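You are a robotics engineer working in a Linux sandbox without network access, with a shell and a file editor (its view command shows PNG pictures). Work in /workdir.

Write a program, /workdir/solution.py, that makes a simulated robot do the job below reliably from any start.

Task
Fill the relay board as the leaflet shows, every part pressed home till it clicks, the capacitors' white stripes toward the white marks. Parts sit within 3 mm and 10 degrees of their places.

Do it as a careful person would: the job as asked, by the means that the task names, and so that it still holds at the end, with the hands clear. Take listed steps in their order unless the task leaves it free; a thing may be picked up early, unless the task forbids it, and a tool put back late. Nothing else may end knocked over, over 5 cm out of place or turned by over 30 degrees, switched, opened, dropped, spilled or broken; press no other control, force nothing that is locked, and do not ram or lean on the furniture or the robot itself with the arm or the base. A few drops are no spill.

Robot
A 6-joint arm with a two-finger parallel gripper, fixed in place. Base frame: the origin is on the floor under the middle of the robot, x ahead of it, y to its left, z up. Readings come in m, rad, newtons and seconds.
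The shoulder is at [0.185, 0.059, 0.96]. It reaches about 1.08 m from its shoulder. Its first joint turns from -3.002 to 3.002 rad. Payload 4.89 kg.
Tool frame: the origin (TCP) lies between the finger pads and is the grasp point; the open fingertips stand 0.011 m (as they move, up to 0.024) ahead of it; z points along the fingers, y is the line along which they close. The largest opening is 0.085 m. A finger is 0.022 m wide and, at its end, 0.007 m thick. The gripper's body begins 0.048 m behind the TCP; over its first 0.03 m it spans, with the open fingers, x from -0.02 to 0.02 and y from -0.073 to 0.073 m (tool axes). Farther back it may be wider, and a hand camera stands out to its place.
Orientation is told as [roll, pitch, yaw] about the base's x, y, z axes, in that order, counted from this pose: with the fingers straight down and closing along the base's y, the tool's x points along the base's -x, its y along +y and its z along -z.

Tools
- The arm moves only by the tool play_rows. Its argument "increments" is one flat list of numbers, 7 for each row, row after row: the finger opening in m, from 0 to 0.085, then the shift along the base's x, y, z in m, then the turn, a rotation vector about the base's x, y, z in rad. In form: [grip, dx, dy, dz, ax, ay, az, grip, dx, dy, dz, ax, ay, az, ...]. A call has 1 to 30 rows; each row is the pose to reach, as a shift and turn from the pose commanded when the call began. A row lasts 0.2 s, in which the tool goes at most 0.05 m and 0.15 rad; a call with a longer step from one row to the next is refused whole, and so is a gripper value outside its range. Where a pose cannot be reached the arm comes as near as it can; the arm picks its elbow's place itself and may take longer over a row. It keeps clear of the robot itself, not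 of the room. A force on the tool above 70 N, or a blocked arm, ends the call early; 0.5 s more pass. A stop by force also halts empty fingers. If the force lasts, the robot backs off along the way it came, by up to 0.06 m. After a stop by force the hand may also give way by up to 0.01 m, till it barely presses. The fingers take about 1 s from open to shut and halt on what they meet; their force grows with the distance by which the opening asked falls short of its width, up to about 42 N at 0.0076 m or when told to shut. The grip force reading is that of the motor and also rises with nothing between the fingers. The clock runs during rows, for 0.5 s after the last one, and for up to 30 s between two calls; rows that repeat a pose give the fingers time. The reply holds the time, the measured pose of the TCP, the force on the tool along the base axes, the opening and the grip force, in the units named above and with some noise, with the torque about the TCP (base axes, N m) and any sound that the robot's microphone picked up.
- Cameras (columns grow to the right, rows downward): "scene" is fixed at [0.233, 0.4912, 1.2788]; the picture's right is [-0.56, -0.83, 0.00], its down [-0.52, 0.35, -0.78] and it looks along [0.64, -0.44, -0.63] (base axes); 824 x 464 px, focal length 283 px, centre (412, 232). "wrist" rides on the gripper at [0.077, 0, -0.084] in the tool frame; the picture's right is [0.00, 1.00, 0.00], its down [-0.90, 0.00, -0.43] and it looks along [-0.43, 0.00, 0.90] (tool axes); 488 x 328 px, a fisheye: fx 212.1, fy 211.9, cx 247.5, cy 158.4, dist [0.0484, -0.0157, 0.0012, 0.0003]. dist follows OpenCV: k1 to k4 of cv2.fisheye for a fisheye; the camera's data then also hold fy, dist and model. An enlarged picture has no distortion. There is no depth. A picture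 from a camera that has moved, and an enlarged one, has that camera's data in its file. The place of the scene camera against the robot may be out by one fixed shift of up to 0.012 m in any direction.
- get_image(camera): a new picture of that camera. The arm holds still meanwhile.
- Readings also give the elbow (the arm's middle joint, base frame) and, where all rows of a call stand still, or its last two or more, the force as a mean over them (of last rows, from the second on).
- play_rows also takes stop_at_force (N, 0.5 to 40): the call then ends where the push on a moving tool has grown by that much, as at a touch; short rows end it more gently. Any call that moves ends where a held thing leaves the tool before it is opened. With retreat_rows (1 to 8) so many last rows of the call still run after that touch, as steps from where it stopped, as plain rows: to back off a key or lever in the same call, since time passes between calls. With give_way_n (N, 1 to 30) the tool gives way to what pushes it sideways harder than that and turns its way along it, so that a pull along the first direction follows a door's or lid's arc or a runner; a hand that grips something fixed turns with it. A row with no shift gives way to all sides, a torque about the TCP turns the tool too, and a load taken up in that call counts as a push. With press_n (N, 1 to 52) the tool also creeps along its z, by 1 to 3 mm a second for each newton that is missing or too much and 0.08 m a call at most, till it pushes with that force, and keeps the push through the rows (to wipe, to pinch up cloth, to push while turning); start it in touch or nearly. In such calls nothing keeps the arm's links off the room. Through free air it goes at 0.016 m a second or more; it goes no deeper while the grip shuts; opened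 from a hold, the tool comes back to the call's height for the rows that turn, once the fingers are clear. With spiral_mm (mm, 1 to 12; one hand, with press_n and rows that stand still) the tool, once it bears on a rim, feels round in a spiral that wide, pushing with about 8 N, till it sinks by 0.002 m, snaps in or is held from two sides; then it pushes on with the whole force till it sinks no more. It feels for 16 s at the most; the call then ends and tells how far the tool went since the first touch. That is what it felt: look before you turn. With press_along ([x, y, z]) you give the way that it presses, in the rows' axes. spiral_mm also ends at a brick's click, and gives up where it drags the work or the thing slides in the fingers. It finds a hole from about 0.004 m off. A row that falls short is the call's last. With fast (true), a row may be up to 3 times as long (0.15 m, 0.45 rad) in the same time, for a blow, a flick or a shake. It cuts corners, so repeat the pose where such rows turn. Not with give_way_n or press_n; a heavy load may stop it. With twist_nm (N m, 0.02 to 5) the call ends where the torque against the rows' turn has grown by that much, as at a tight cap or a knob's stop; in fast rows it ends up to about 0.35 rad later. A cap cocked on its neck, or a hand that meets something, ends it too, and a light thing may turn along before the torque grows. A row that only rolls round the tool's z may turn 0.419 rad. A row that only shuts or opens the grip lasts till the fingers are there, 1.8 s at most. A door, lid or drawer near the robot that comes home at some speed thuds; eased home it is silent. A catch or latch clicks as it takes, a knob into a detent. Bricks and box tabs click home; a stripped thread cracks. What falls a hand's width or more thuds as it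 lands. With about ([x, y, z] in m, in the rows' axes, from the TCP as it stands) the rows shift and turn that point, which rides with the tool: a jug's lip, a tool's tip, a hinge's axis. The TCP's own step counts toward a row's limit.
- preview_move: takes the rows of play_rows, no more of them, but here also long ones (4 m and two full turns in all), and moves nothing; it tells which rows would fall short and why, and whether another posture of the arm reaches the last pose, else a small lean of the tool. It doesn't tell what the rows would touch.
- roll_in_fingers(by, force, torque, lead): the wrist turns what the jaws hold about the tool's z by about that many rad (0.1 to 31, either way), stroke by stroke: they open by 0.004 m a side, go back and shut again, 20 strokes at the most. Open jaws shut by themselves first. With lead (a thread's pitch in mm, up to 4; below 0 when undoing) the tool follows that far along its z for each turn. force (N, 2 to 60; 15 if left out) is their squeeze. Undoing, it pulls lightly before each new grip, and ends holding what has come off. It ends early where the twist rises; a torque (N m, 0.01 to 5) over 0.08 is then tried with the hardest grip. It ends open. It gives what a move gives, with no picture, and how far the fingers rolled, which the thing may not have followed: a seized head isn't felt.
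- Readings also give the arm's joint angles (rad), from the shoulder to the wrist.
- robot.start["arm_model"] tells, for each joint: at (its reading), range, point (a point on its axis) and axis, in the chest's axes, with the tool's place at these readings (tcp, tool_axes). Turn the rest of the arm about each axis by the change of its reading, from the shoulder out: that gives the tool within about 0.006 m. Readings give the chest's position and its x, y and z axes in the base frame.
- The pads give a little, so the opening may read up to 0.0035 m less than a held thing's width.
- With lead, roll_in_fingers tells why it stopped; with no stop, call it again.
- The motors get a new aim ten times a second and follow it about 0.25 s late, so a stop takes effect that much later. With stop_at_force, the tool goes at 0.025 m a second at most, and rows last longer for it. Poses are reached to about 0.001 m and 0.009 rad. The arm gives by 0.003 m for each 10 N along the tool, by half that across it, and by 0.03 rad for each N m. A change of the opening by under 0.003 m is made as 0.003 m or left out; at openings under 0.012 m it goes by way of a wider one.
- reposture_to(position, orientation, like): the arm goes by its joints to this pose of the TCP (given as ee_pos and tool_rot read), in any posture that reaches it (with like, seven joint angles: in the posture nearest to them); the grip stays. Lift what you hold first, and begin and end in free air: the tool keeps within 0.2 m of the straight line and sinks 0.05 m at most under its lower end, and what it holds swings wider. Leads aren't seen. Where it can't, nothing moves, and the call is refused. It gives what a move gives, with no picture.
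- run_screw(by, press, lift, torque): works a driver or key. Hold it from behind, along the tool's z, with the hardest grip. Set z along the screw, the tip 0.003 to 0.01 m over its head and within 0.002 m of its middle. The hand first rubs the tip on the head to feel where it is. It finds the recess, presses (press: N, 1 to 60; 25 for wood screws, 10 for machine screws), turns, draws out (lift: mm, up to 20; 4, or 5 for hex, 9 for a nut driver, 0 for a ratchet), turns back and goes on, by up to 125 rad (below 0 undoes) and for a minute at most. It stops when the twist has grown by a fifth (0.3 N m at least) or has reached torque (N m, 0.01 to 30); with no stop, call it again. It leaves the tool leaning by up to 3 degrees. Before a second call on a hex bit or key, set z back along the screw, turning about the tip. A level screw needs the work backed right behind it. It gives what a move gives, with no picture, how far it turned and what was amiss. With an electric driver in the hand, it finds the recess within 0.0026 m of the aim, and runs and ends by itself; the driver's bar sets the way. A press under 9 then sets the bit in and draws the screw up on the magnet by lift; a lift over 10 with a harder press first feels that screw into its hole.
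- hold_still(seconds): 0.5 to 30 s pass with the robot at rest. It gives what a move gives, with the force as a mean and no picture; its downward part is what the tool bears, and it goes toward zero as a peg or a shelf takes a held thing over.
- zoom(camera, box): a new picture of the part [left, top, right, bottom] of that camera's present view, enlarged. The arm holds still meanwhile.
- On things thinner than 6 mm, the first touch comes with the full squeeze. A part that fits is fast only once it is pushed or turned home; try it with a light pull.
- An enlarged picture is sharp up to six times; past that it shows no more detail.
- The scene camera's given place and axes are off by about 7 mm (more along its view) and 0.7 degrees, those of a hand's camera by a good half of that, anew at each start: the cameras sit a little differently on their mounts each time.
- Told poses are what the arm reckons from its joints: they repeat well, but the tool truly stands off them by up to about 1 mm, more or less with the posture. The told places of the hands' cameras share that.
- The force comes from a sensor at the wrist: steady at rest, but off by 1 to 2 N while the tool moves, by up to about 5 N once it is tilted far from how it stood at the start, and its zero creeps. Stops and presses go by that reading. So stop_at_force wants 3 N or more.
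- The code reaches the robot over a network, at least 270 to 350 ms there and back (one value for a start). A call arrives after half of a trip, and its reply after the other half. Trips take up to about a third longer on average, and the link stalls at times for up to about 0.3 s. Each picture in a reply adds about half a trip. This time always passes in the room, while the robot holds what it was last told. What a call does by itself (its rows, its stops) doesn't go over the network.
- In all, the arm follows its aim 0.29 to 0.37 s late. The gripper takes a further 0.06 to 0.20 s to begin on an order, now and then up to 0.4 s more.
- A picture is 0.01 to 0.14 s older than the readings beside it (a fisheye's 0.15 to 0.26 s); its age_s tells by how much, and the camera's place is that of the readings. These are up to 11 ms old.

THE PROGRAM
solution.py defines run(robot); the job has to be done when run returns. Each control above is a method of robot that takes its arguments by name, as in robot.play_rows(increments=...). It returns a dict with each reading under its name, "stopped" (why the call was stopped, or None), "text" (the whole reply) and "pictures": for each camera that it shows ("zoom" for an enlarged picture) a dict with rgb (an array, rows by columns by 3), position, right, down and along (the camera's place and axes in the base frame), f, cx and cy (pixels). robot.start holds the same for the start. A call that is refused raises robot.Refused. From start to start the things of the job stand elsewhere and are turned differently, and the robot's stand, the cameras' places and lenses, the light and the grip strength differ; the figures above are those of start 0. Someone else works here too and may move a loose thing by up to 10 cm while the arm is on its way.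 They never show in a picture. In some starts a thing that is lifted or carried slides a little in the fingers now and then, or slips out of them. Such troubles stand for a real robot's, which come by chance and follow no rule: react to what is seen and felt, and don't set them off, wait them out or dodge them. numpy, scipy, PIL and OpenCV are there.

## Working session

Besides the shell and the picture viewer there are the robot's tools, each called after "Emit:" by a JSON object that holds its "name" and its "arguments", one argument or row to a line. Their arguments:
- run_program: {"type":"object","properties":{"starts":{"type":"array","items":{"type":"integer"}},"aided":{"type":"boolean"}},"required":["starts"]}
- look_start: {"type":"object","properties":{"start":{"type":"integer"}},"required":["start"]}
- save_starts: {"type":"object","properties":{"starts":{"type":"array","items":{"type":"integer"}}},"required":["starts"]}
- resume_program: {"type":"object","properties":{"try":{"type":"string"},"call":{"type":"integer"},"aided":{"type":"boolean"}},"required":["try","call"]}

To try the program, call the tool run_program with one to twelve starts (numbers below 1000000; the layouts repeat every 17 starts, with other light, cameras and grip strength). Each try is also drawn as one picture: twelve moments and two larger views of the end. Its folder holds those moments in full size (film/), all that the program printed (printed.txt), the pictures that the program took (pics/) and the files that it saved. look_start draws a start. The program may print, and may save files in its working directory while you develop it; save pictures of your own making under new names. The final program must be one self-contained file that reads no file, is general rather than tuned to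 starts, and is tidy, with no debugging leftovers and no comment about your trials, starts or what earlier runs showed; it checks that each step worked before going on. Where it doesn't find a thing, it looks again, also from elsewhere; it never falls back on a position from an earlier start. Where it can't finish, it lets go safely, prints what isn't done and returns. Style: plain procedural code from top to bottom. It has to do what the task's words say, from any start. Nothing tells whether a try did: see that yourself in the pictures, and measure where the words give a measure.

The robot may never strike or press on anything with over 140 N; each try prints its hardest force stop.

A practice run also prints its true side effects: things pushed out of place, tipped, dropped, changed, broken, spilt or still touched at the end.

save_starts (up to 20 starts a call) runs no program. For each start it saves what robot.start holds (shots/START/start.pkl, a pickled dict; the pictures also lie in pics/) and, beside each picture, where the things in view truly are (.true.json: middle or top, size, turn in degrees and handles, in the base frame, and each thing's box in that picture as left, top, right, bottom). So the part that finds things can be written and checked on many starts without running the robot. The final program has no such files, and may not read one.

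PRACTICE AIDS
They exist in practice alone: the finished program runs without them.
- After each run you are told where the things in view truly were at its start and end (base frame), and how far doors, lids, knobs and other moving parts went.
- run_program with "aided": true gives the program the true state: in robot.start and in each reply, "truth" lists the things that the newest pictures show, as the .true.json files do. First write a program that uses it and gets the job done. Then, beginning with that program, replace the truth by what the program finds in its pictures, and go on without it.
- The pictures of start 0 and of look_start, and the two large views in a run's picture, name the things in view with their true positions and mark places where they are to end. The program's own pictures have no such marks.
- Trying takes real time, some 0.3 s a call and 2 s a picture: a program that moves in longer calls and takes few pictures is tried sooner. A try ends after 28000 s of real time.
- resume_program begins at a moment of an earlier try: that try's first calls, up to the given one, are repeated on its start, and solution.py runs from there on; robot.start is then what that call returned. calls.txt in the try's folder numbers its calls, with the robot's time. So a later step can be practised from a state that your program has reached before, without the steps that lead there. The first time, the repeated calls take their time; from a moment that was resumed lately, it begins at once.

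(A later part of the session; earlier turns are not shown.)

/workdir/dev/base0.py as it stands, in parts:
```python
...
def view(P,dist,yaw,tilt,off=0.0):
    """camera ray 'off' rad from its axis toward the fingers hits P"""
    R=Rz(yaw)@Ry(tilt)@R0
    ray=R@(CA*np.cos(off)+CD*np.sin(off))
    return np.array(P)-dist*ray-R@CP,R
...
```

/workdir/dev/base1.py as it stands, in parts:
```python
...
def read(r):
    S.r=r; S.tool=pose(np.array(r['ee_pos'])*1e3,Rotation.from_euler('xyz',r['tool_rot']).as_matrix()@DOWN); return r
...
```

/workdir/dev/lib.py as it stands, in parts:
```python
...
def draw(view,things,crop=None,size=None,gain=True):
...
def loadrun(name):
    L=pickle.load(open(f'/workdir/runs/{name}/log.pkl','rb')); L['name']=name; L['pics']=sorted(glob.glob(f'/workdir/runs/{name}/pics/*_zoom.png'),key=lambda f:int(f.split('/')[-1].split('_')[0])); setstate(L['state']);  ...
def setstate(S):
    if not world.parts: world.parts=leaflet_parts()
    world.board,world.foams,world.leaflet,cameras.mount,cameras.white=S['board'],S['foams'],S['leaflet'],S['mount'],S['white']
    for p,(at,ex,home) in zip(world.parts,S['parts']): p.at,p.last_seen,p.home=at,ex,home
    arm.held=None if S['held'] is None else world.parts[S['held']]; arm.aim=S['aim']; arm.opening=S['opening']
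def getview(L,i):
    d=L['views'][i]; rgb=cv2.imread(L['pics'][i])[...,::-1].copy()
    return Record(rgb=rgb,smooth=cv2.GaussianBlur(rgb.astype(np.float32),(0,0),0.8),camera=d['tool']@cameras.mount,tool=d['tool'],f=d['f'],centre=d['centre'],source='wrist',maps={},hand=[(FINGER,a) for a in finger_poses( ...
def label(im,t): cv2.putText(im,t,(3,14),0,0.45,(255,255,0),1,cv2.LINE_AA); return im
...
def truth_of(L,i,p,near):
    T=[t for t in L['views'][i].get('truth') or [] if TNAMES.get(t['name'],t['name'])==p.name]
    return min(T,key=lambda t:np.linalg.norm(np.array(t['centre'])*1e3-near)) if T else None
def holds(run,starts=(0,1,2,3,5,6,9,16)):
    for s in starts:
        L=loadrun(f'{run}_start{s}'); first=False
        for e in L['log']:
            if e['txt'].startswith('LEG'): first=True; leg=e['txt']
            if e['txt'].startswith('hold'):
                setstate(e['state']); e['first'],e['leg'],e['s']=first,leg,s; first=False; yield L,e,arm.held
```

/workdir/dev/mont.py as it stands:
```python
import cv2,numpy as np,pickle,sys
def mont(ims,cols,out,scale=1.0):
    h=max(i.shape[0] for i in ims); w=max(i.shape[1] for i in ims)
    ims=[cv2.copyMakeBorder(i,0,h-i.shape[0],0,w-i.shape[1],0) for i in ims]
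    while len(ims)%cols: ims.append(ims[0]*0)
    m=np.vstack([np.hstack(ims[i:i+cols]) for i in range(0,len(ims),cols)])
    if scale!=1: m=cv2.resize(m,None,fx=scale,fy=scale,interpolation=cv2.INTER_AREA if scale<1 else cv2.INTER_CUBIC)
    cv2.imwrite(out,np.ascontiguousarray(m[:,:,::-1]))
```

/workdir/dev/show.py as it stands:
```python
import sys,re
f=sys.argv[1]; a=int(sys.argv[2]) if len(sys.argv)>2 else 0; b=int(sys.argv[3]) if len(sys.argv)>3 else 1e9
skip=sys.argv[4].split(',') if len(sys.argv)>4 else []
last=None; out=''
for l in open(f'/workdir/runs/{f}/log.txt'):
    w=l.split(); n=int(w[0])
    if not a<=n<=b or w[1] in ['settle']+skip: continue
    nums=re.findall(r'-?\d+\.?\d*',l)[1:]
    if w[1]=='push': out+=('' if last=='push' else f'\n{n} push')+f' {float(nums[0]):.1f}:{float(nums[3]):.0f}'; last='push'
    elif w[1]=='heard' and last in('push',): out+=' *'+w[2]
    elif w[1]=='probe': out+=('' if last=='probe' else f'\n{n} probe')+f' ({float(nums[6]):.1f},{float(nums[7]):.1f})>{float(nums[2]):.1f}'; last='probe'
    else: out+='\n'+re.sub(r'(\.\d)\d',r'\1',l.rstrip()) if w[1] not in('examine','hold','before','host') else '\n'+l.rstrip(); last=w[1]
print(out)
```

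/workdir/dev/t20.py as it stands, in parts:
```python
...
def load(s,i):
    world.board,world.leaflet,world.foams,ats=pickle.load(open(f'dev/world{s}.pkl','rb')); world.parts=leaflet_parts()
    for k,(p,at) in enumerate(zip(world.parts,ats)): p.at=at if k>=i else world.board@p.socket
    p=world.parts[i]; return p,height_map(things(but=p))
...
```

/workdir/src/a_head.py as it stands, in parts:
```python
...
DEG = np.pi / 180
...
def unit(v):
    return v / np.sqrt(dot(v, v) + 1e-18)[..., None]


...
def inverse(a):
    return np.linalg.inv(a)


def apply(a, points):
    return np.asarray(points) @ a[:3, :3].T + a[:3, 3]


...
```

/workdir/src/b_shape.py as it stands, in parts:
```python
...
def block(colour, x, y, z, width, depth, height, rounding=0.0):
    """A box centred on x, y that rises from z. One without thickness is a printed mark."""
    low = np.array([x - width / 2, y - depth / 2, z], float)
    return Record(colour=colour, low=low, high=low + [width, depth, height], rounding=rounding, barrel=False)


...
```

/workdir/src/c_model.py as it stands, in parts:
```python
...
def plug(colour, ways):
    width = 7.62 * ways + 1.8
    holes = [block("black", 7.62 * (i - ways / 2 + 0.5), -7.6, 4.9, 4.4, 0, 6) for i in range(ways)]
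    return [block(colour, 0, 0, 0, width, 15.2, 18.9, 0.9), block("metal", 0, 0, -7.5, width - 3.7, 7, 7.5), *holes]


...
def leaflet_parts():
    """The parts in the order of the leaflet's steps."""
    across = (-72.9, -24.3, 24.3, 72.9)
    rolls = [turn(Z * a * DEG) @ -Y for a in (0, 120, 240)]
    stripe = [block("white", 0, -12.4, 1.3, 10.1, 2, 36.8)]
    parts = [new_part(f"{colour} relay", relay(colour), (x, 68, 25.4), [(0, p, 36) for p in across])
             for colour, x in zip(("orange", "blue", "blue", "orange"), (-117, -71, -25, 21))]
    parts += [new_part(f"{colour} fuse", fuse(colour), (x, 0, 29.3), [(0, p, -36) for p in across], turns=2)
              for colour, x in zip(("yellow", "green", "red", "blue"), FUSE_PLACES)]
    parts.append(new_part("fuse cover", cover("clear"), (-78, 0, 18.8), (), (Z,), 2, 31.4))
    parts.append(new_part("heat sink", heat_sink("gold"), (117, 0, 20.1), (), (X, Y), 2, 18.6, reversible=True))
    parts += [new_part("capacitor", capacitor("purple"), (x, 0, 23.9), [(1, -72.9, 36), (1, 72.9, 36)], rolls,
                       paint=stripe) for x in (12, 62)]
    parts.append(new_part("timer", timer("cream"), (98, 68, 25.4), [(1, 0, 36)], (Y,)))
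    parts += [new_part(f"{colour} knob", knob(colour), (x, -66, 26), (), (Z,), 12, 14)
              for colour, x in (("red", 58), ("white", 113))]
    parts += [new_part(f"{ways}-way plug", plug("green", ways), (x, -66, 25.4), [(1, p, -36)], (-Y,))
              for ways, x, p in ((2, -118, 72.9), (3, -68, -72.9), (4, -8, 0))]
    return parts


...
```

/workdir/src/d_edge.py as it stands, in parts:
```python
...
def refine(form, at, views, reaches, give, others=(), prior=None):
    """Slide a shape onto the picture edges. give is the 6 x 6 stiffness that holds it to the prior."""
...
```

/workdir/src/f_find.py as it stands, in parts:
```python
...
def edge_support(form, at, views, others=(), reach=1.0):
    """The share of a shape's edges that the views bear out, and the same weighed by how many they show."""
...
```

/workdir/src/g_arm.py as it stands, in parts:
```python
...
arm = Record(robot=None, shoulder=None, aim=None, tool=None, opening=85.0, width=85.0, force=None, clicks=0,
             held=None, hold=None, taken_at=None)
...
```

View /workdir/v/a.png

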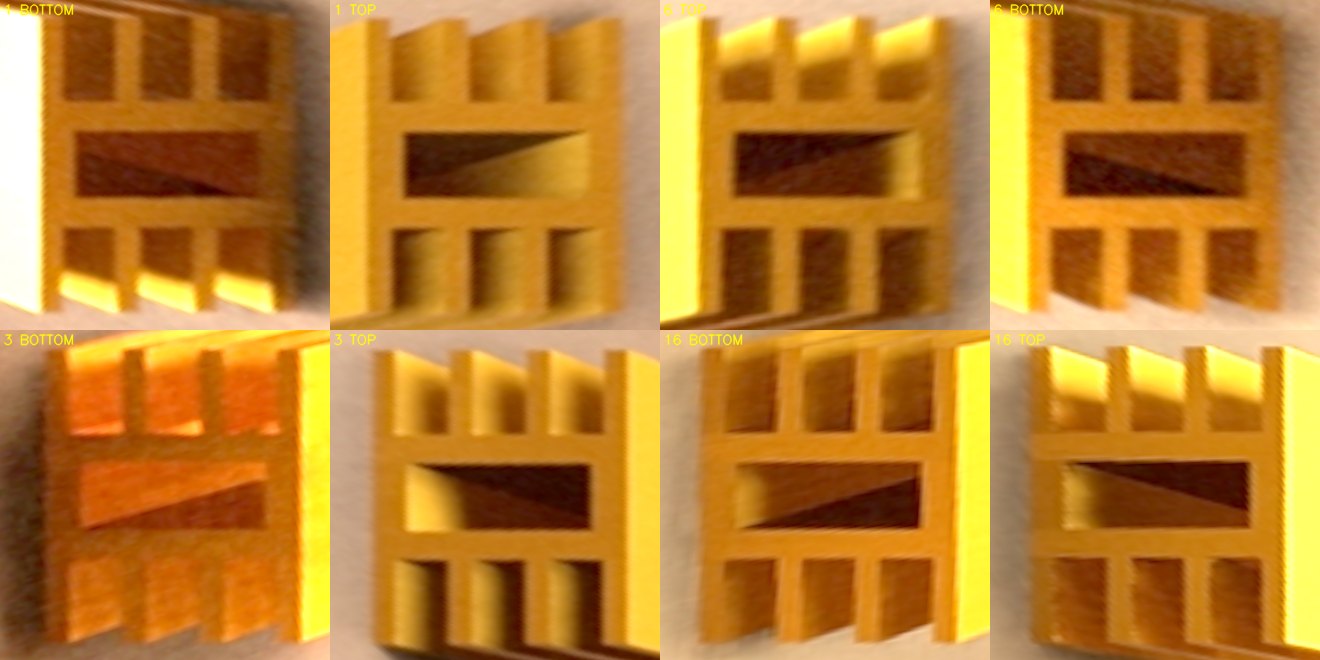

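```bash
cd /workdir && export OMP_NUM_THREADS=1 OPENBLAS_NUM_THREADS=1; python3 dev/ins.py 014 relay fuse cover timer knob plug | cut -c1-190; cat dev/t21.py; python3 dev/show.py 014_start2 425 445 | cut -c1-220
```

```text
## relay: 28/37 first try; hard 5
   0:51 s55 T:where it was
   1:99 s50c h1.2/1.4/6 p0 H-1 h1.2/1.0/0 p-0 H-0 h1.2/0.0/0 p8 h1.2/0.0/0 p0 H0 h1.2/0.0/0 p-0 H0 h1.2/0.1/0 p0 H0 T:didn't go in
   1:150 s50c h1.1/1.2/5 p-0 H-0 h1.2/0.1/0 p0 H0 h1.2/0.0/0 p0 H0 h1.1/0.1/0 p0 H0 h1.2/0.1/0 p1 H0 h1.2/0.0/0 p4 H0 T:didn't go in
   1:202 s50c h1.1/0.8/5 p-0 H0 h1.2/0.1/0 p0 H0 h1.2/0.0/0 p0 H0 h1.2/0.1/0 p0 H0 h1.2/0.0/0 p2 H0 h1.2/0.0/0 p1 H0 T:didn't go in
   16:97 s50c h1.0/2.8/7 T:set it in
   16:117 s50c h1.1/2.9/6 T:set it in
   16:135 s50c h1.0/2.8/6 T:set it in
   2:104 s55 h0.9/1.5/3 p9 h1.1/1.9/4 p0*
   6:121 s50 T:of the fingers
## fuse: 26/30 first try; hard 1
   2:125 s50c h0.8/0.4/1 p4 H-4 h0.4/9.3/15 p11 h0.8/0.5/11 p11 h0.6/0.8/4 T:set it in
   2:234 s45c h1.5/0.3/2 T:set it in
   2:252 s55 h0.9/4.4/27 T:set it in
   9:133 s50 h0.7/0.2/0 p1* T:where it was
## cover: 5/8 first try; hard 4
   1:316 s0 h0.6/5.4/2 p9 H4 h0.3/3.1/12 p13 H-0*
   16:257 s0 T:of the fingers
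   9:228 s45 T:where it was
## timer: 6/16 first try; hard 0
   0:442 p55 h0.6/6.4/4 p5 h0.6/1.1/2 p12 h0.6/1.3/2 p13 h0.6/0.2/0 p6 h0.6/0.1/0 p12 h0.5/0.0/0 p5 T:didn't go in
   0:494 p55 h0.6/0.5/6 p8 h0.7/2.3/5 p-0
   0:511 s0 h0.2/12.4/31 T:as it should
   1:410 s0 h0.2/12.2/31 T:as it should
   1:430 s0 h0.2/0.3/0 T:as it should
   2:608 s0 h0.3/6.7/6 p6 h0.3/6.4/6 p0*
   3:479 s0 h0.2/7.7/8 T:as it should
   3:499 s0 h0.4/12.0/31 p-0 H-0 h0.2/12.0/23 T:as it should
   5:363 s0 h0.3/12.1/31 p-1 H-2 h0.2/12.3/26 T:as it should
   9:566 s0 h0.3/6.4/6 p6 h0.2/12.8/29 T:as it should
## knob: 11/18 first try; hard 0
   0:537 s15 T:no free way
   0:541 s15 T:no free way
   0:545 s15 T:no free way
   0:549 s0 T:of the fingers
   2:631 s45 h0.4/1.5/7 T:set it in
   2:651 s45 h0.5/1.5/6 p14 h0.6/0.9/3 p2*
   9:616 s0 h0.6/0.2/0 p1* T:where it was
## plug: 13/28 first try; hard 0
   0:592 s45c T:down on something
   0:600 s45c T:down on something
   0:608 s45c T:down on something
   0:616 s30c h0.6/4.5/21 p10 h0.6/4.7/21 p-0*
   0:651 s45c T:down on something
   0:661 s45c T:down on something
   0:669 s45c T:down on something
   1:487 s20c h0.4/8.4/13 p11 h0.3/3.5/11 p9 h0.4/0.0/0 p9 h0.4/0.0/0 p9 h0.5/0.0/0 p9 h0.4/0.0/0 p9 T:didn't go in
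   16:510 s45c T:of the fingers
   16:556 s45 h0.5/1.8/7 p8 h0.5/2.0/6 p-1*
   3:553 s50c h0.8/1.5/4 p7 h0.9/0.1/0 p7 h0.9/0.0/0 p7 h0.9/0.0/0 p-1*
   5:445 s30c h0.5/9.8/20 p6 h0.3/4.0/13 p10 h0.5/6.6/17 p3 H2 h0.4/4.7/5 p10 h0.4/3.8/23 p11 h0.6/5.6/7 p2 H-1*
   5:507 s55c h1.2/1.9/5 T:set it in
   5:524 s55c h1.2/1.9/5 T:set it in
   9:682 s30c h0.7/4.5/20 p11 h0.7/4.7/20 p-1*
from lib import *
def d(p,at,t):
    c=apply(at,p.form.middle); return f"{c-np.array(t['centre'])*1e3} yaw {(np.arctan2(at[1,0],at[0,0])/DEG-t['yaw']+180)%360-180:5.1f} tilt {np.arccos(at[2,2])/DEG:4.1f}"
np.set_printoptions(precision=1,floatmode='fixed',sign=' ')
for L,e,p in holds('014'):
    if p.name.split()[-1] not in sys.argv[1:] or not e['first']: continue
    t=truth_of(L,e['nviews']-1,p,e['at'][:3,3])
    if t: print(f"{e['s']}:{e['call']:3d}",e['leg'].split()[-3][:4],e['leg'].split()[-2][0],'true tilt',t['tilt'],'| prior',d(p,e['tool']@e['hold'],t),'| fit',d(p,e['at'],t),'close',np.arctan2(e['hold'][1,1],e['hold'][1,0]).__mul__(57).round())

425 examine capacitor 3 1.46 0.11
425 LEG capacitor socket 50.0 False 12.0
427 before grip 1.29 [0.26 0.34 0.15 0.00 0.05 0.03]
429 gripped 25.1 24.8 [0.6 0.7 1.2] [0.6 -0.1 0.1 0.0 -0.0 0.2]
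431 hold [0.96 0.73 0.95 0.86 0.84 0.83 0.84 0.86 0.86 0.90 0.94 0.88 0.98 0.88] [0.06 -0.05 0.00 0.00 -0.19 -62.85]
432 host 0.57 [0.49 -0.27 0.12 -0.43 -0.03 -0.85]
433 pushed [0.0 -0.2 6.4] [-0.5 -1.8 1.3] 0
436 hold [0.99 0.75 0.99 0.94 0.92 0.90 0.88 0.85 0.88 0.87 0.86 0.89 0.87 0.88] [-0.03 -0.04 -0.02 -0.03 0.03 -0.77]
437 host 0.56 [0.69 0.03 -0.42 -0.41 -0.17 1.40]
438 pushed [0.2 -0.0 6.8] [-0.8 -1.8 2.1] 0
441 hold [1.01 0.70 1.00 0.93 0.94 0.88 0.88 0.84 0.87 0.88 0.84 0.91 0.93 0.82] [-0.00 0.00 -0.01 0.00 0.02 0.89]
442 host 0.55 [0.65 -0.04 -0.25 -0.38 -0.14 0.62]
443 pushed [-1.8 0.7 7.2] [-0.9 0.5 2.9] 0
```

```bash
cd /workdir && export OMP_NUM_THREADS=1 OPENBLAS_NUM_THREADS=1; cat dev/hl.py; cat > dev/t26.py <<'E'
from lib import *
# dataset of in-hand views with the prior from the grip and truth
np.set_printoptions(precision=1,floatmode='fixed',sign=' ')
D=[]
for L,e,p in holds('014'):
    if e['first']: prior=e['hold']
    t=truth_of(L,e['nviews']-1,p,e['at'][:3,3])
    if not e['first'] or not t: continue
    at=e['tool']@prior; c=apply(at,p.form.middle); d=c-np.array(t['centre'])*1e3
    dt=e['tool'][:3,:3].T@-d
    D.append(dict(run=L['name'],i=e['nviews']-1,call=e['call'],state=e['state'],prior=prior,t=t,name=p.name,leg=e['leg'],d=dt,tilt=t['tilt']))
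    if np.linalg.norm(d)>1.6 or 1<t['tilt']<179: print(e['s'],e['call'],e['leg'][4:40],'true-prior (tool)',dt,'world',-d,'tilt',t['tilt'])
pickle.dump(D,open('dev/holds14.pkl','wb')); print(len(D))
E
python3 dev/t26.py
```

```text
# hl.py size cols start:legcall[b] ... -> first hold picture after that leg, with prior (red) and fit (cyan)
from lib import *
ims=[]; size=int(sys.argv[2]); cols=int(sys.argv[3])
for a in sys.argv[4:]:
    s,calls=a.split(':'); L=loadrun(f'{sys.argv[1]}_start{s}')
    for c in calls.split(','):
        bare=c.endswith('b'); c=int(c.rstrip('b'))
        e=next(e for e in L['log'] if e['call']>=c and e['txt'].startswith('hold')); setstate(e['state']); v=getview(L,e['nviews']-1); p=arm.held
        crop=(apply(e['tool']@e['hold'],p.middle),p.form.radius+4)
        im=draw(v,[] if bare else [(p.form,e['at'])],crop,size); pr=draw(v,[(p.coarse,e['tool']@e['hold'])],crop,size); base=draw(v,[],crop,size)
        if not bare: im[(abs(pr.astype(int)-base).sum(2)>90)]=(255,40,40)
        ims.append(label(im,f"{s}:{e['call']} {p.name}"))
mont(ims,cols,'/workdir/v/a.png')
0 154 yellow fuse socket 50.00 False 12.00 true-prior (tool) [ 1.6 -0.4  2.0] world [-0.4  2.5 -0.0] tilt 4
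0 206 red fuse socket 50.00 False 12.00 true-prior (tool) [ 0.6 -0.1  0.7] world [-0.1  0.9  0.0] tilt 4
0 365 capacitor socket 50.00 False 12.00 true-prior (tool) [ 0.0  0.1  1.9] world [-0.3  1.5 -1.2] tilt 2
0 450 timer pocket 55.00 False 12.00 true-prior (tool) [ 3.0 -0.0  2.6] world [ 3.8 -0.3  1.0] tilt 2
0 502 timer pocket 55.00 False 12.00 true-prior (tool) [ 2.2 -0.6  2.2] world [ 3.1  0.3  0.6] tilt 1
2 242 blue fuse socket 45.00 True 12.00 true-prior (tool) [ 0.2 -0.4 -0.2] world [ 0.4 -0.3  0.0] tilt 4
2 261 blue fuse socket 55.00 False 12.00 true-prior (tool) [ 1.3 -0.3 -5.2] world [-0.3 -3.6  4.0] tilt 29
2 388 heat sink socket 55.00 False 12.00 true-prior (tool) [ 2.7  0.3  5.8] world [ 0.4  6.3 -1.1] tilt 180
3 419 capacitor socket 50.00 False 12.00 true-prior (tool) [ 0.2  0.3  1.0] world [-0.3 -0.8 -0.5] tilt 3
5 142 green fuse socket 55.00 False 12.00 true-prior (tool) [-1.4 -0.1  0.5] world [ 0.1  0.3 -1.4] tilt 2
5 498 3-way plug socket 30.00 True 12.00 true-prior (tool) [ 1.5 -0.1  1.4] world [-0.6 -0.1 -1.9] tilt 3
5 514 4-way plug socket 55.00 True 12.00 true-prior (tool) [ 0.6 -0.4  0.2] world [-0.1 -0.4 -0.6] tilt 2
6 230 red fuse socket 45.00 True 12.00 true-prior (tool) [-0.2  0.4  1.2] world [-0.4  1.0 -0.7] tilt 2
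9 60 blue relay socket 45.00 False 12.00 true-prior (tool) [-1.0  0.2 -2.5] world [ 0.2 -2.5  1.1] tilt 0
9 93 blue relay socket 50.00 False 12.00 true-prior (tool) [-1.0  0.6 -1.5] world [ 0.6 -1.8  0.2] tilt 1
9 122 orange relay socket 50.00 False 12.0 true-prior (tool) [-0.5  0.5 -2.2] world [ 0.5 -2.0  1.1] tilt 1
9 139 yellow fuse socket 50.00 False 12.00 true-prior (tool) [ 0.9 -0.3  2.0] world [ 0.3 -2.1 -0.6] tilt 0
9 194 red fuse socket 50.00 False 12.00 true-prior (tool) [-0.4  0.5 -2.6] world [ 0.5 -2.2  1.3] tilt 1
9 211 blue fuse socket 50.00 False 12.00 true-prior (tool) [-1.1  0.5 -2.0] world [ 0.5 -2.2  0.4] tilt 1
9 252 fuse cover socket 45.00 False 12.00 true-prior (tool) [ 1.3 -0.3  1.9] world [ 0.3 -2.3 -0.4] tilt 0
9 435 capacitor socket 55.00 False 12.00 true-prior (tool) [-1.4  0.5 -0.8] world [ 0.5 -1.5 -0.6] tilt 0
9 562 timer pocket 55.00 False 12.00 true-prior (tool) [ 0.3  1.3 -1.2] world [-0.8 -1.3  0.9] tilt 0
9 573 timer socket 0.00 False 12.00 true-prior (tool) [ 0.0 -2.0  0.0] world [-0.0 -2.0 -0.0] tilt 0
9 711 4-way plug socket 30.00 True 12.00 true-prior (tool) [-0.5 -1.5 -0.2] world [ 0.3 -1.5  0.4] tilt 0
16 57 orange relay socket 50.00 False 12.0 true-prior (tool) [-1.5  0.5 -0.0] world [ 0.5 -1.0 -1.2] tilt 0
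16 124 blue relay socket 50.00 True 12.00 true-prior (tool) [ 1.9  0.2  0.0] world [-0.2 -1.2 -1.5] tilt 0
16 142 blue relay socket 50.00 True 12.00 true-prior (tool) [ 1.7 -0.2  0.0] world [ 0.2 -1.1 -1.3] tilt 0
16 249 blue fuse socket 50.00 False 12.00 true-prior (tool) [-1.3 -0.3  0.9] world [-0.3 -0.1 -1.6] tilt 0
16 398 heat sink socket 50.00 False 12.00 true-prior (tool) [-0.6  0.1  2.6] world [ 0.2  1.6 -2.1] tilt 0
16 471 timer socket 35.00 True 12.00 true-prior (tool) [ 1.0  1.0  1.3] world [ 0.1 -1.0 -1.6] tilt 0
16 564 3-way plug socket 45.00 False 12.00 true-prior (tool) [-1.1 -0.3  1.2] world [ 0.1  0.3 -1.6] tilt 0
149
```

```bash
cd /workdir && export OMP_NUM_THREADS=1 OPENBLAS_NUM_THREADS=1; cat > dev/t27.py <<'E'
from lib import *
D=pickle.load(open('dev/holds14.pkl','rb')); ims=[]; Ls={}
want=sys.argv[1:]
for d in D:
    key=f"{d['run'].split('start')[1]}:{d['call']}"
    if key in want or any(w in d['leg'] for w in want if ':' not in w):
        L=Ls.setdefault(d['run'],None) or loadrun(d['run']); Ls[d['run']]=L; setstate(d['state']); v=getview(L,d['i']); p=arm.held; at=v.tool@d['prior']
        ims.append(label(draw(v,[(p.coarse,at)],(apply(at,p.middle),p.form.radius+4),260),key+' '+d['leg'].split()[-3][:2]+d['leg'].split()[-2][0]))
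mont(ims[:20],5,'v/a.png')
E
python3 dev/t27.py "timer socket" "cover" 1:107 16:105 5:453 9:690 2:639 0:624 2:659
```

```text
(no output)
```

View /workdir/v/a.png

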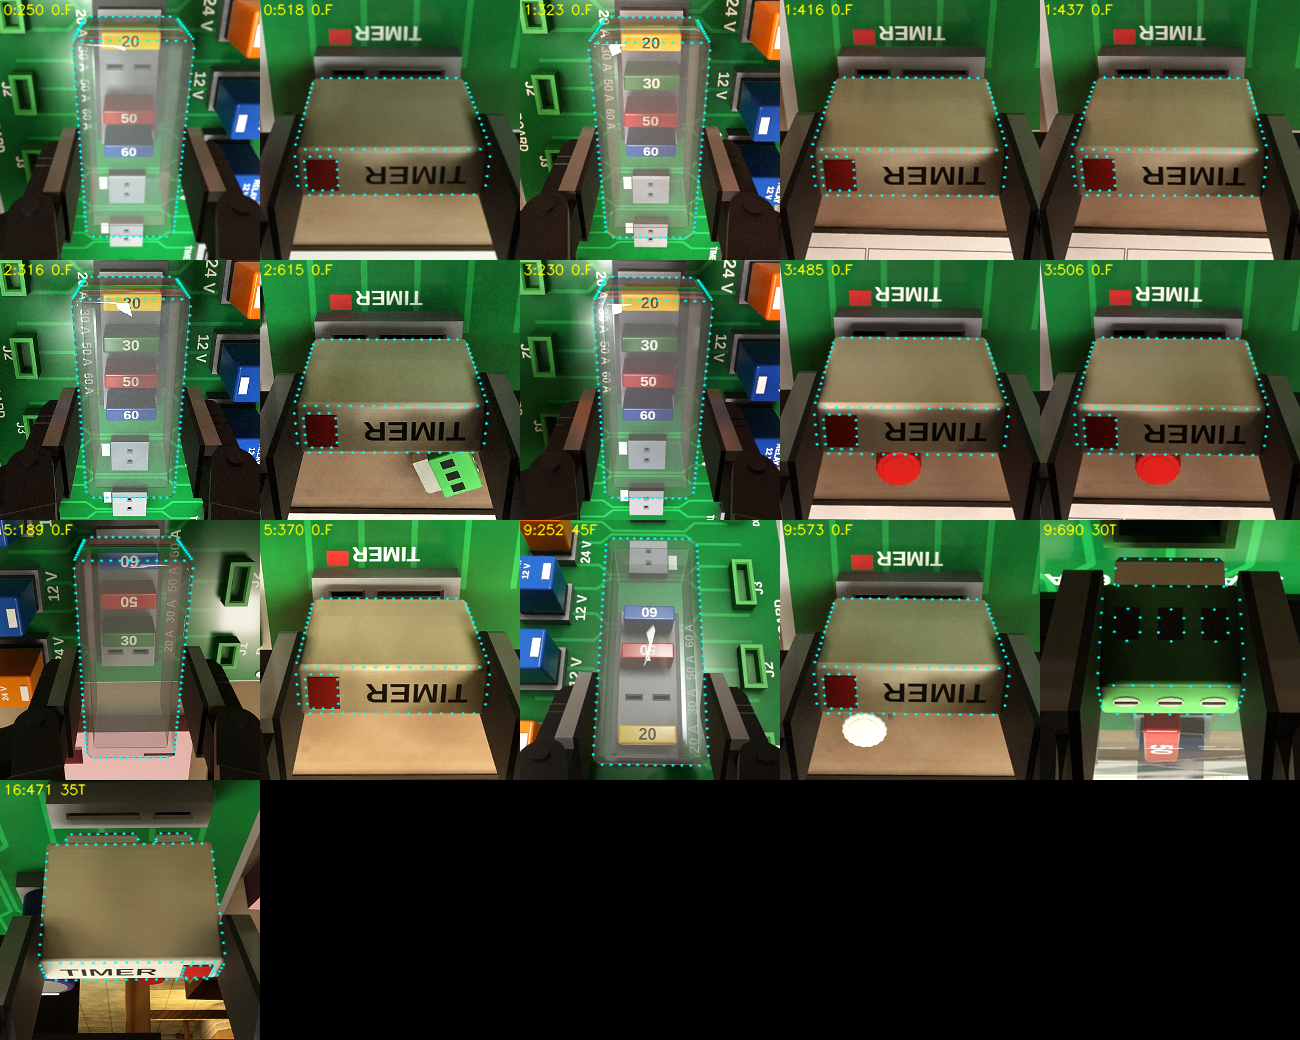

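```bash
cd /workdir && export OMP_NUM_THREADS=1 OPENBLAS_NUM_THREADS=1; python3 - <<'E'
import re
s=open('src/c_model.py').read()
s=s.replace('''    holes = [block("black", 7.62 * (i - ways / 2 + 0.5), -7.6, 4.9, 4.4, 0, 6) for i in range(ways)]
''','''    holes = [block("black", 7.62 * (i - ways / 2 + 0.5), y, 4.9, 4.4, 0, 6) for i in range(ways) for y in (-7.6, 7.6)]
''').replace('''[(1, p, -36)], (-Y,))''','''[(1, p, -36)], (Y,), 2)''')
open('src/c_model.py','w').write(s)
E
cat > dev/t28.py <<'E'
from lib import *
import collections
D=pickle.load(open('dev/holds14.pkl','rb')); Ls={}
def load():
    for d in D:
        key=f"{d['run'].split('start')[1]}:{d['call']}"
        if d['run'] not in Ls: Ls[d['run']]=loadrun(d['run'])
        setstate(d['state']); v=getview(Ls[d['run']],d['i']); arm.tool=v.tool; arm.width=v.width; arm.hold=d['prior']
        yield key,d,v,arm.held
def tip_error(p,a,b):
    pts=np.array([[0,0,p.form.low[2]]]); e=apply(a,pts)[0]-apply(b,pts)[0]
    return np.hypot(*e[:2]),e[2],np.arccos(np.clip(a[:3,2]@b[:3,2],-1,1))/DEG
def mode(d):
    w=d['leg'].split(); return 'V' if float(w[-3])<25 else 'M2' if w[-2]=='True' else 'M1'
E
cat > dev/t29.py <<'E'
exec(open('dev/t28.py').read())
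def give(view,slide,spin,sight_k):
    across = np.outer(arm.hold[1, :3], arm.hold[1, :3])
    sight = unit(apply(inverse(arm.tool @ arm.hold), view.camera[:3, 3]) - arm.held.middle)
    return np.block([[slide * np.eye(3) + 2 * across + sight_k * np.outer(sight, sight), 0 * across], [0 * across, 3e4 * (np.eye(3) - across) + spin * across]])
for key,d,v,p in load():
    if np.linalg.norm(d['d'])>3.4 or 3<d['tilt']<177: tag='SLID'
    else: tag=''
    at=v.tool@arm.hold
    f1=refine(p.form,at,[v],(1,0.6,0.4),give(v,2,4500,5))
    f2=refine(p.form,at,[v],(1.6,1,0.6,0.4),give(v,0.1,50,2))
    s=[edge_support(p.form,a,[v],reach=0.6)[0] for a in (at,f1,f2)]
    print(f"{key:7s}{p.name[-6:]:7s}{mode(d):3s}",np.array(s),np.array(tip_error(p,f1,at)),np.array(tip_error(p,f2,at)),tag)
E
python3 dev/t29.py | sort -k2,3 -s | awk '{printf "%s%s", $0, (NR%2? "   |  ":"\n")}' | sed 's/  */ /g' | cut -c1-200
```

```text
0:43 relay M1 [0.49 0.65 0.69] [ 0.21 -0.01 0.23] [ 0.29 -0.07 0.46] | 0:76 relay M1 [0.57 0.71 0.73] [ 0.17 -0.01 0.23] [ 0.25 -0.09 0.47] 
0:92 relay M1 [0.54 0.73 0.75] [0.23 0.01 0.36] [ 0.33 -0.02 0.6 ] | 1:45 relay M1 [0.53 0.66 0.67] [ 0.19 -0.02 0.11] [ 0.25 -0.05 0.24] 
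1:74 relay M1 [0.56 0.68 0.7 ] [ 0.24 -0.02 0.24] [ 0.34 -0.05 0.46] | 1:89 relay M1 [0.57 0.7 0.7 ] [ 0.12 -0.06 0.16] [ 0.11 -0.1 0.21] 
2:43 relay M1 [0.55 0.64 0.62] [ 0.2 -0.02 0.38] [0.97 0.2 1.43] | 2:65 relay M1 [0.59 0.71 0.72] [ 0.24 -0.05 0.15] [ 0.35 -0.09 0.39] 
2:95 relay M1 [0.6 0.67 0.69] [0.05 0.03 0.27] [ 0.13 -0.05 0.56] | 3:59 relay M1 [0.53 0.62 0.61] [0.22 0. 0.4 ] [0.72 0.21 1.05] 
3:76 relay M1 [0.42 0.55 0.57] [0.1 0.02 0.35] [ 0.15 -0.08 0.67] | 5:47 relay M1 [0.51 0.65 0.71] [0.22 0.04 0.31] [0.44 0.04 0.78] 
5:62 relay M1 [0.57 0.64 0.66] [0.06 0.04 0.29] [ 0.13 -0. 0.54] | 5:92 relay M1 [0.51 0.66 0.7 ] [ 0.18 -0. 0.35] [ 0.29 -0.16 0.81] 
6:45 relay M1 [0.35 0.52 0.55] [ 0.27 -0.02 0.05] [0.55 0.09 0.94] | 6:61 relay M1 [0.45 0.68 0.7 ] [0.14 0.07 0.37] [0.12 0. 0.7 ] 
6:94 relay M1 [0.42 0.67 0.71] [0.17 0.07 0.46] [ 0.21 -0.01 0.81] | 9:44 relay M1 [0.26 0.6 0.63] [0.3 0.08 0.3 ] [ 0.29 -0.09 0.59] 
9:60 relay M1 [0.38 0.59 0.65] [0.4 0. 0.35] [0.6 0.05 0.75] | 9:93 relay M1 [0.49 0.62 0.65] [0.17 0.01 0.34] [ 0.24 -0.11 0.67] 
9:252 cover M1 [0.57 0.71 0.72] [0.2 0.18 0.31] [0.31 0.15 0.53] | 0:250 cover V [0.43 0.49 0.5 ] [ 0.15 -0.01 0.06] [0.2 0.06 0.17] 
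1:323 cover V [0.34 0.46 0.52] [0.35 0.19 0.06] [0.28 0.22 1.06] | 2:316 cover V [0.42 0.56 0.58] [0.19 0.09 0.38] [0.21 0.12 0.62] 
3:230 cover V [0.52 0.56 0.56] [0.08 0.1 0.19] [0.1 0.08 0.37] | 5:189 cover V [0.42 0.54 0.54] [0.18 0.21 0.28] [0.23 0.14 0.58] 
0:124 relay M1 [0.45 0.57 0.64] [0.15 0.09 0.54] [0.26 0.16 0.96] | 2:112 relay M1 [0.55 0.62 0.68] [0.15 0.01 0.28] [ 0.46 -0.05 0.88] 
3:107 relay M1 [0.43 0.66 0.69] [0.14 0.05 0.42] [ 0.02 -0.06 0.82] | 3:122 relay M1 [0.34 0.59 0.65] [0.2 0.08 0.52] [ 0.09 -0.05 0.94] 
6:149 relay M1 [0.37 0.61 0.65] [ 0.39 -0.03 0.3 ] [ 0.54 -0.1 0.63] | 9:122 relay M1 [0.28 0.45 0.61] [0.23 0.08 0.39] [0.6 0.08 1.29] 
16:57 relay M1 [0.42 0.63 0.62] [ 0.36 -0.01 0.44] [0.88 0.23 1.28] | 16:87 relay M1 [0.46 0.66 0.71] [0.28 0. 0.36] [ 0.41 -0.08 0.74] 
1:106 relay M2 [0.46 0.52 0.6 ] [ 0.12 -0.18 0.1 ] [ 0.39 -0.74 2.26] | 1:157 relay M2 [0.5 0.49 0.6 ] [ 0.07 -0.24 0.03] [ 0.71 -1.04 4.81] 
1:209 relay M2 [0.4 0.53 0.64] [ 0.12 -0.24 0.03] [ 0.77 -0.69 5.36] | 0:315 acitor M1 [0.52 0.54 0.54] [ 0.06 -0.04 0.02] [ 0.07 -0.11 0.05] 
0:347 acitor M1 [0.45 0.53 0.53] [ 0.15 -0.01 0.04] [ 0.17 -0.08 0.03] | 0:365 acitor M1 [0.38 0.48 0.48] [0.17 0.02 0.06] [1.94 0.33 2.55] 
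0:382 acitor M1 [0.29 0.55 0.56] [ 0.37 -0.1 0.02] [ 0.46 -0.13 0.14] | 0:403 acitor M1 [0.5 0.56 0.57] [ 0.13 -0.02 0.08] [ 0.16 -0.06 0.1 ] 
0:423 acitor M1 [0.19 0.5 0.57] [0.52 0.18 0.71] [0.24 0.01 1.41] | 1:359 acitor M1 [0.46 0.65 0.66] [ 0.21 -0.07 0.02] [ 0.23 -0.16 0.03] 
1:375 acitor M1 [0.6 0.68 0.69] [ 0.1 -0.03 0.08] [ 0.1 -0.05 0.08] | 2:431 acitor M1 [0.61 0.62 0.63] [ 0.04 -0.04 0.08] [ 0.08 -0.12 0.1 ] 
2:476 acitor M1 [0.52 0.64 0.64] [ 0.12 -0.06 0.1 ] [ 0.12 -0.12 0.1 ] | 2:523 acitor M1 [0.58 0.69 0.7 ] [0.13 0. 0.06] [ 0.15 -0.05 0.07] 
2:569 acitor M1 [0.57 0.62 0.62] [ 0.07 -0.06 0.13] [ 0.11 -0.14 0.18] | 3:419 acitor M1 [0.25 0.48 0.52] [ 0.3 -0.09 0.35] [1.73 0.21 3.16] 
3:453 acitor M1 [0.55 0.61 0.62] [ 0.1 -0.03 0.02] [ 0.11 -0.08 0.04] | 5:267 acitor M1 [0.54 0.65 0.65] [ 0.16 -0.07 0.03] [ 0.19 -0.14 0.1 ] 
5:291 acitor M1 [0.35 0.59 0.6 ] [ 0.27 -0.13 0.09] [ 0.29 -0.22 0.03] | 5:316 acitor M1 [0.55 0.62 0.62] [0.16 0. 0.03] [ 0.21 -0.05 0.08] 
5:341 acitor M1 [0.67 0.7 0.7 ] [ 0.06 -0.03 0.03] [ 0.07 -0.08 0.07] | 6:338 acitor M1 [0.33 0.66 0.68] [0.38 0.06 0.04] [0.48 0.04 0.1 ] 
9:416 acitor M1 [0.52 0.6 0.61] [ 0.2 -0.01 0.11] [ 0.35 -0.05 0.3 ] | 9:435 acitor M1 [0.41 0.55 0.59] [0.32 0.03 0.11] [ 0.52 -0.03 0.37] 
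9:457 acitor M1 [0.24 0.47 0.54] [0.37 0.03 0.19] [ 0.83 -0.01 0.4 ] | 9:519 acitor M1 [0.24 0.62 0.63] [0.42 0.07 0.11] [0.56 0.08 0.13] 
0:206 d fuse M1 [0.39 0.48 0.61] [ 0.16 -0.04 0.15] [0.56 0.02 1.4 ] SLID | 1:291 d fuse M1 [0.34 0.67 0.71] [ 0.44 -0.12 0.07] [ 0.64 -0.19 0.54] 
2:226 d fuse M1 [0.61 0.71 0.72] [ 0.08 -0.05 0.11] [ 0.03 -0.06 0.27] | 3:200 d fuse M1 [0.55 0.69 0.7 ] [ 0.18 -0.05 0.07] [ 0.26 -0.1 0.29] 
5:157 d fuse M2 [0.73 0.73 0.73] [ 0.01 -0.02 0.06] [ 0.12 -0.02 0.62] | 6:230 d fuse M2 [0.57 0.6 0.61] [ 0.11 -0.05 0.02] [0.46 0.01 1.45] 
9:194 d fuse M1 [0.39 0.68 0.74] [ 0.31 -0.06 0.16] [ 0.54 -0.1 0.71] | 0:235 e fuse M1 [0.3 0.67 0.68] [ 0.33 -0.11 0.13] [ 0.33 -0.15 0.19] 
1:307 e fuse M1 [0.39 0.69 0.7 ] [ 0.27 -0.07 0.02] [ 0.36 -0.11 0.22] | 2:242 e fuse M2 [0.43 0.67 0.75] [ 0.23 -0.18 0.09] [ 0.58 -0.22 1.81] SLID
2:261 e fuse M1 [0.22 0.23 0.24] [0.05 0.01 0.02] [ 1.32 -0.29 2.3 ] SLID | 2:294 e fuse M1 [0.45 0.75 0.68] [ 0.21 -0.1 0.16] [ 1.34 -0.29 2.02] 
3:216 e fuse M1 [0.35 0.74 0.75] [ 0.34 -0.12 0.14] [ 0.33 -0.11 0.26] | 5:173 e fuse M1 [0.47 0.68 0.69] [ 0.24 -0.06 0.03] [ 0.4 -0.1 0.41] 
6:261 e fuse M1 [0.33 0.67 0.69] [ 0.32 -0.1 0.02] [ 0.43 -0.16 0.27] | 9:211 e fuse M1 [0.58 0.7 0.74] [ 0.18 -0.03 0.13] [ 0.39 -0.07 0.68] 
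1:274 n fuse M2 [0.39 0.68 0.71] [0.42 0.18 0.05] [0.47 0.21 0.63] | 2:196 n fuse M1 [0.36 0.71 0.72] [ 0.31 -0.14 0.13] [ 0.28 -0.16 0.24] 
3:169 n fuse M1 [0.58 0.63 0.65] [ 0.12 -0.04 0.02] [ 0.19 -0.08 0.17] | 5:142 n fuse M1 [0.37 0.46 0.59] [ 0.18 -0.07 0.02] [ 0.89 -0.24 1.52] 
16:160 relay M1 [0.46 0.64 0.69] [0.18 0.02 0.39] [ 0.38 -0.04 0.91] | 16:106 relay M2 [0.47 0.56 0.65] [ 0.12 -0.21 0.01] [ 0.56 -0.82 3.1 ] 
16:124 relay M2 [0.54 0.57 0.58] [ 0.09 -0.1 0.01] [ 0.38 -0.4 1.64] | 16:142 relay M2 [0.51 0.57 0.58] [0.14 0.01 0.03] [ 0.38 -0.23 1.55] 
0:282 t sink M1 [0.48 0.56 0.6 ] [0.18 0.01 0.15] [0.21 0.01 0.24] | 1:344 t sink M1 [0.52 0.64 0.65] [0.17 0.01 0.09] [0.19 0.08 0.13] 
2:332 t sink M1 [0.49 0.66 0.66] [ 0.14 -0.07 0.11] [ 0.14 -0.09 0.11] | 2:357 t sink M1 [0.64 0.65 0.65] [ 0.02 -0.01 0.04] [ 0.03 -0.04 0.05] 
2:388 t sink M1 [0.32 0.47 0.48] [ 0.58 -0.24 0.48] [ 0.39 -0.19 0.97] SLID | 3:251 t sink M1 [0.49 0.58 0.58] [0.13 0. 0.03] [ 0.15 -0.05 0.03] 
3:300 t sink M1 [0.43 0.5 0.54] [ 0.32 -0.14 0.35] [ 0.42 -0.39 0.71] | 3:353 t sink M1 [0.58 0.6 0.6 ] [ 0.11 -0.03 0.14] [ 0.12 -0.07 0.21] 
5:220 t sink M1 [0.39 0.62 0.62] [ 0.24 -0.04 0.05] [ 0.26 -0.05 0.03] | 5:250 t sink M2 [0.62 0.68 0.67] [ 0.11 -0.09 0.12] [ 0.18 -0.1 0.29] 
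6:321 t sink M1 [0.51 0.64 0.64] [ 0.17 -0.02 0.04] [0.2 0.01 0.02] | 9:269 t sink M1 [0.19 0.65 0.65] [0.37 0.07 0.09] [0.41 0.04 0.04] 
9:318 t sink M1 [0.37 0.6 0.6 ] [0.28 0. 0.06] [ 0.33 -0.1 0.09] | 9:368 t sink M1 [0.27 0.59 0.6 ] [0.35 0.03 0.04] [ 0.43 -0.09 0.03] 
0:450 timer M1 [0.12 0.18 0.31] [ 0.27 -0.13 0.23] [2.54 0.86 4.76] SLID | 0:502 timer M1 [0.11 0.17 0.27] [ 0.27 -0.13 0.21] [1.3 0.36 2.71] 
1:406 timer M1 [0.42 0.72 0.75] [ 0.5 -0.07 0.53] [ 0.61 -0.18 0.81] | 2:604 timer M1 [0.28 0.59 0.6 ] [ 0.42 -0.21 0.15] [ 0.42 -0.3 0.09] 
3:475 timer M1 [0.26 0.44 0.52] [ 0.2 -0.15 0.61] [ 0.19 -0.09 1.07] | 5:359 timer M1 [0.24 0.59 0.63] [ 0.6 -0.22 0.32] [ 0.67 -0.38 0.58] 
9:562 timer M1 [0.53 0.56 0.54] [ 0.07 -0.02 0.02] [ 0.03 -0.15 0.12] | 0:518 timer V [0.41 0.54 0.56] [0.3 0.02 0.22] [ 0.43 -0.01 0.46] 
1:416 timer V [0.49 0.54 0.55] [ 0.15 -0.03 0.13] [ 0.22 -0.1 0.23] | 1:437 timer V [0.46 0.59 0.6 ] [ 0.26 -0.01 0.08] [ 0.25 -0.18 0.32] 
2:615 timer V [0.48 0.63 0.65] [ 0.11 -0.15 0.04] [ 0.07 -0.28 0.03] | 3:485 timer V [0.22 0.66 0.67] [ 0.36 -0.29 0.15] [ 0.36 -0.37 0.09] 
3:506 timer V [0.53 0.64 0.66] [ 0.22 -0.01 0.16] [ 0.29 -0.1 0.24] | 5:370 timer V [0.44 0.58 0.61] [0.26 0.01 0.25] [ 0.36 -0.02 0.45] 
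9:573 timer V [0.49 0.58 0.59] [ 0.05 -0.1 0.22] [ 0.08 -0.11 0.4 ] | 0:154 w fuse M1 [0.21 0.31 0.52] [ 0.38 -0.11 0.03] [1.38 0. 4.65] SLID
1:259 w fuse M1 [0.59 0.66 0.72] [ 0.15 -0.01 0.23] [ 0.35 -0.06 0.79] | 2:131 w fuse M2 [0.46 0.78 0.76] [ 0.15 -0.32 0.05] [ 0.26 -0.35 0.7 ] 
2:178 w fuse M1 [0.51 0.72 0.75] [ 0.24 -0.06 0.12] [ 0.39 -0.12 0.52] | 3:139 w fuse M1 [0.69 0.74 0.75] [0.03 0.04 0.15] [0.12 0.02 0.54] 
9:139 w fuse M1 [0.6 0.72 0.74] [ 0.13 -0.04 0.06] [ 0.16 -0.06 0.16] | 0:623 y plug M2 [0.42 0.68 0.68] [ 0.13 -0.2 0.03] [ 0.18 -0.2 0.05] 
1:494 y plug V [0.36 0.52 0.58] [0.23 0.16 0.11] [0.25 0.13 0.94] | 1:539 y plug V [0.32 0.56 0.59] [0.23 0.18 0.11] [0.25 0.15 0.71] 
1:555 y plug M2 [0.51 0.66 0.67] [ 0.18 -0.12 0.04] [ 0.24 -0.12 0.26] | 1:571 y plug M2 [0.66 0.73 0.73] [ 0.17 -0.02 0.08] [ 0.19 -0.03 0.28] 
2:700 y plug M2 [0.48 0.62 0.63] [ 0.06 -0.18 0.08] [ 0.03 -0.15 0.52] | 2:732 y plug M2 [0.65 0.68 0.68] [ 0.06 -0.02 0.01] [ 0.07 -0.05 0.14] 
2:747 y plug M2 [0.49 0.64 0.65] [ 0.04 -0.19 0.09] [ 0.14 -0.11 0.93] | 3:560 y plug M2 [0.48 0.61 0.51] [ 0.03 -0.16 0.02] [0.54 0.4 4.11] 
3:603 y plug M2 [0.41 0.63 0.64] [ 0.03 -0.29 0.06] [ 0.06 -0.34 0.17] | 3:632 y plug M1 [0.4 0.42 0.6 ] [0.09 0. 0.04] [1.31 0.2 4.33] 
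5:452 y plug M2 [0.62 0.66 0.66] [ 0.06 -0.07 0.05] [ 0.14 -0.09 0.39] | 5:498 y plug M2 [0.26 0.48 0.51] [ 0.28 -0.46 0.02] [ 0.45 -0.6 0.95] 
5:514 y plug M2 [0.57 0.66 0.69] [0.13 0.08 0.02] [ 0.77 -0.46 4.29] | 5:531 y plug M2 [0.58 0.67 0.67] [0.14 0.06 0. ] [ 0.61 -0.35 3.21] 
5:548 y plug M2 [0.5 0.67 0.67] [ 0.13 -0.16 0.04] [ 0.16 -0.18 0.2 ] | 9:690 y plug M2 [0.37 0.68 0.68] [ 0.15 -0.23 0.02] [ 0.19 -0.24 0.13] 
9:711 y plug M2 [0.7 0.72 0.73] [ 0.08 -0.04 0.03] [ 0.13 -0.06 0.08] | 16:414 acitor M1 [0.57 0.58 0.58] [0.05 0.02 0.06] [0.06 0.04 0.06] 
16:453 acitor M1 [0.56 0.63 0.63] [ 0.11 -0.04 0.05] [ 0.12 -0.11 0.04] | 16:220 d fuse M1 [0.66 0.73 0.75] [ 0.14 -0.01 0.13] [ 0.23 -0.07 0.5 ] 
16:249 e fuse M1 [0.7 0.73 0.73] [ 0.1 -0. 0.01] [ 0.12 -0.03 0.01] | 16:203 n fuse M1 [0.58 0.61 0.69] [0.11 0.01 0.16] [ 0.54 -0.1 1.29] 
16:330 t sink M1 [0.35 0.62 0.62] [ 0.31 -0.06 0.05] [ 0.38 -0.06 0.16] | 16:398 t sink M1 [0.19 0.37 0.6 ] [ 0.51 -0.17 0.3 ] [1.35 0.11 0.09] 
16:471 timer M2 [0.33 0.72 0.74] [ 0.28 -0.43 0.18] [ 0.34 -0.38 0.44] | 16:175 w fuse M1 [0.44 0.77 0.78] [ 0.26 -0.06 0.05] [ 0.37 -0.08 0.32] 
16:535 y plug M2 [0.5 0.59 0.65] [ 0.14 -0.04 0.01] [ 0.37 -0.31 2.09] | 16:564 y plug M1 [0.48 0.56 0.61] [ 0.16 -0.02 0.15] [0.41 0. 1.03] 
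16:600 y plug M1 [0.47 0.57 0.64] [ 0.16 -0.05 0.24] [ 0.27 -0.03 1.09] | 
```

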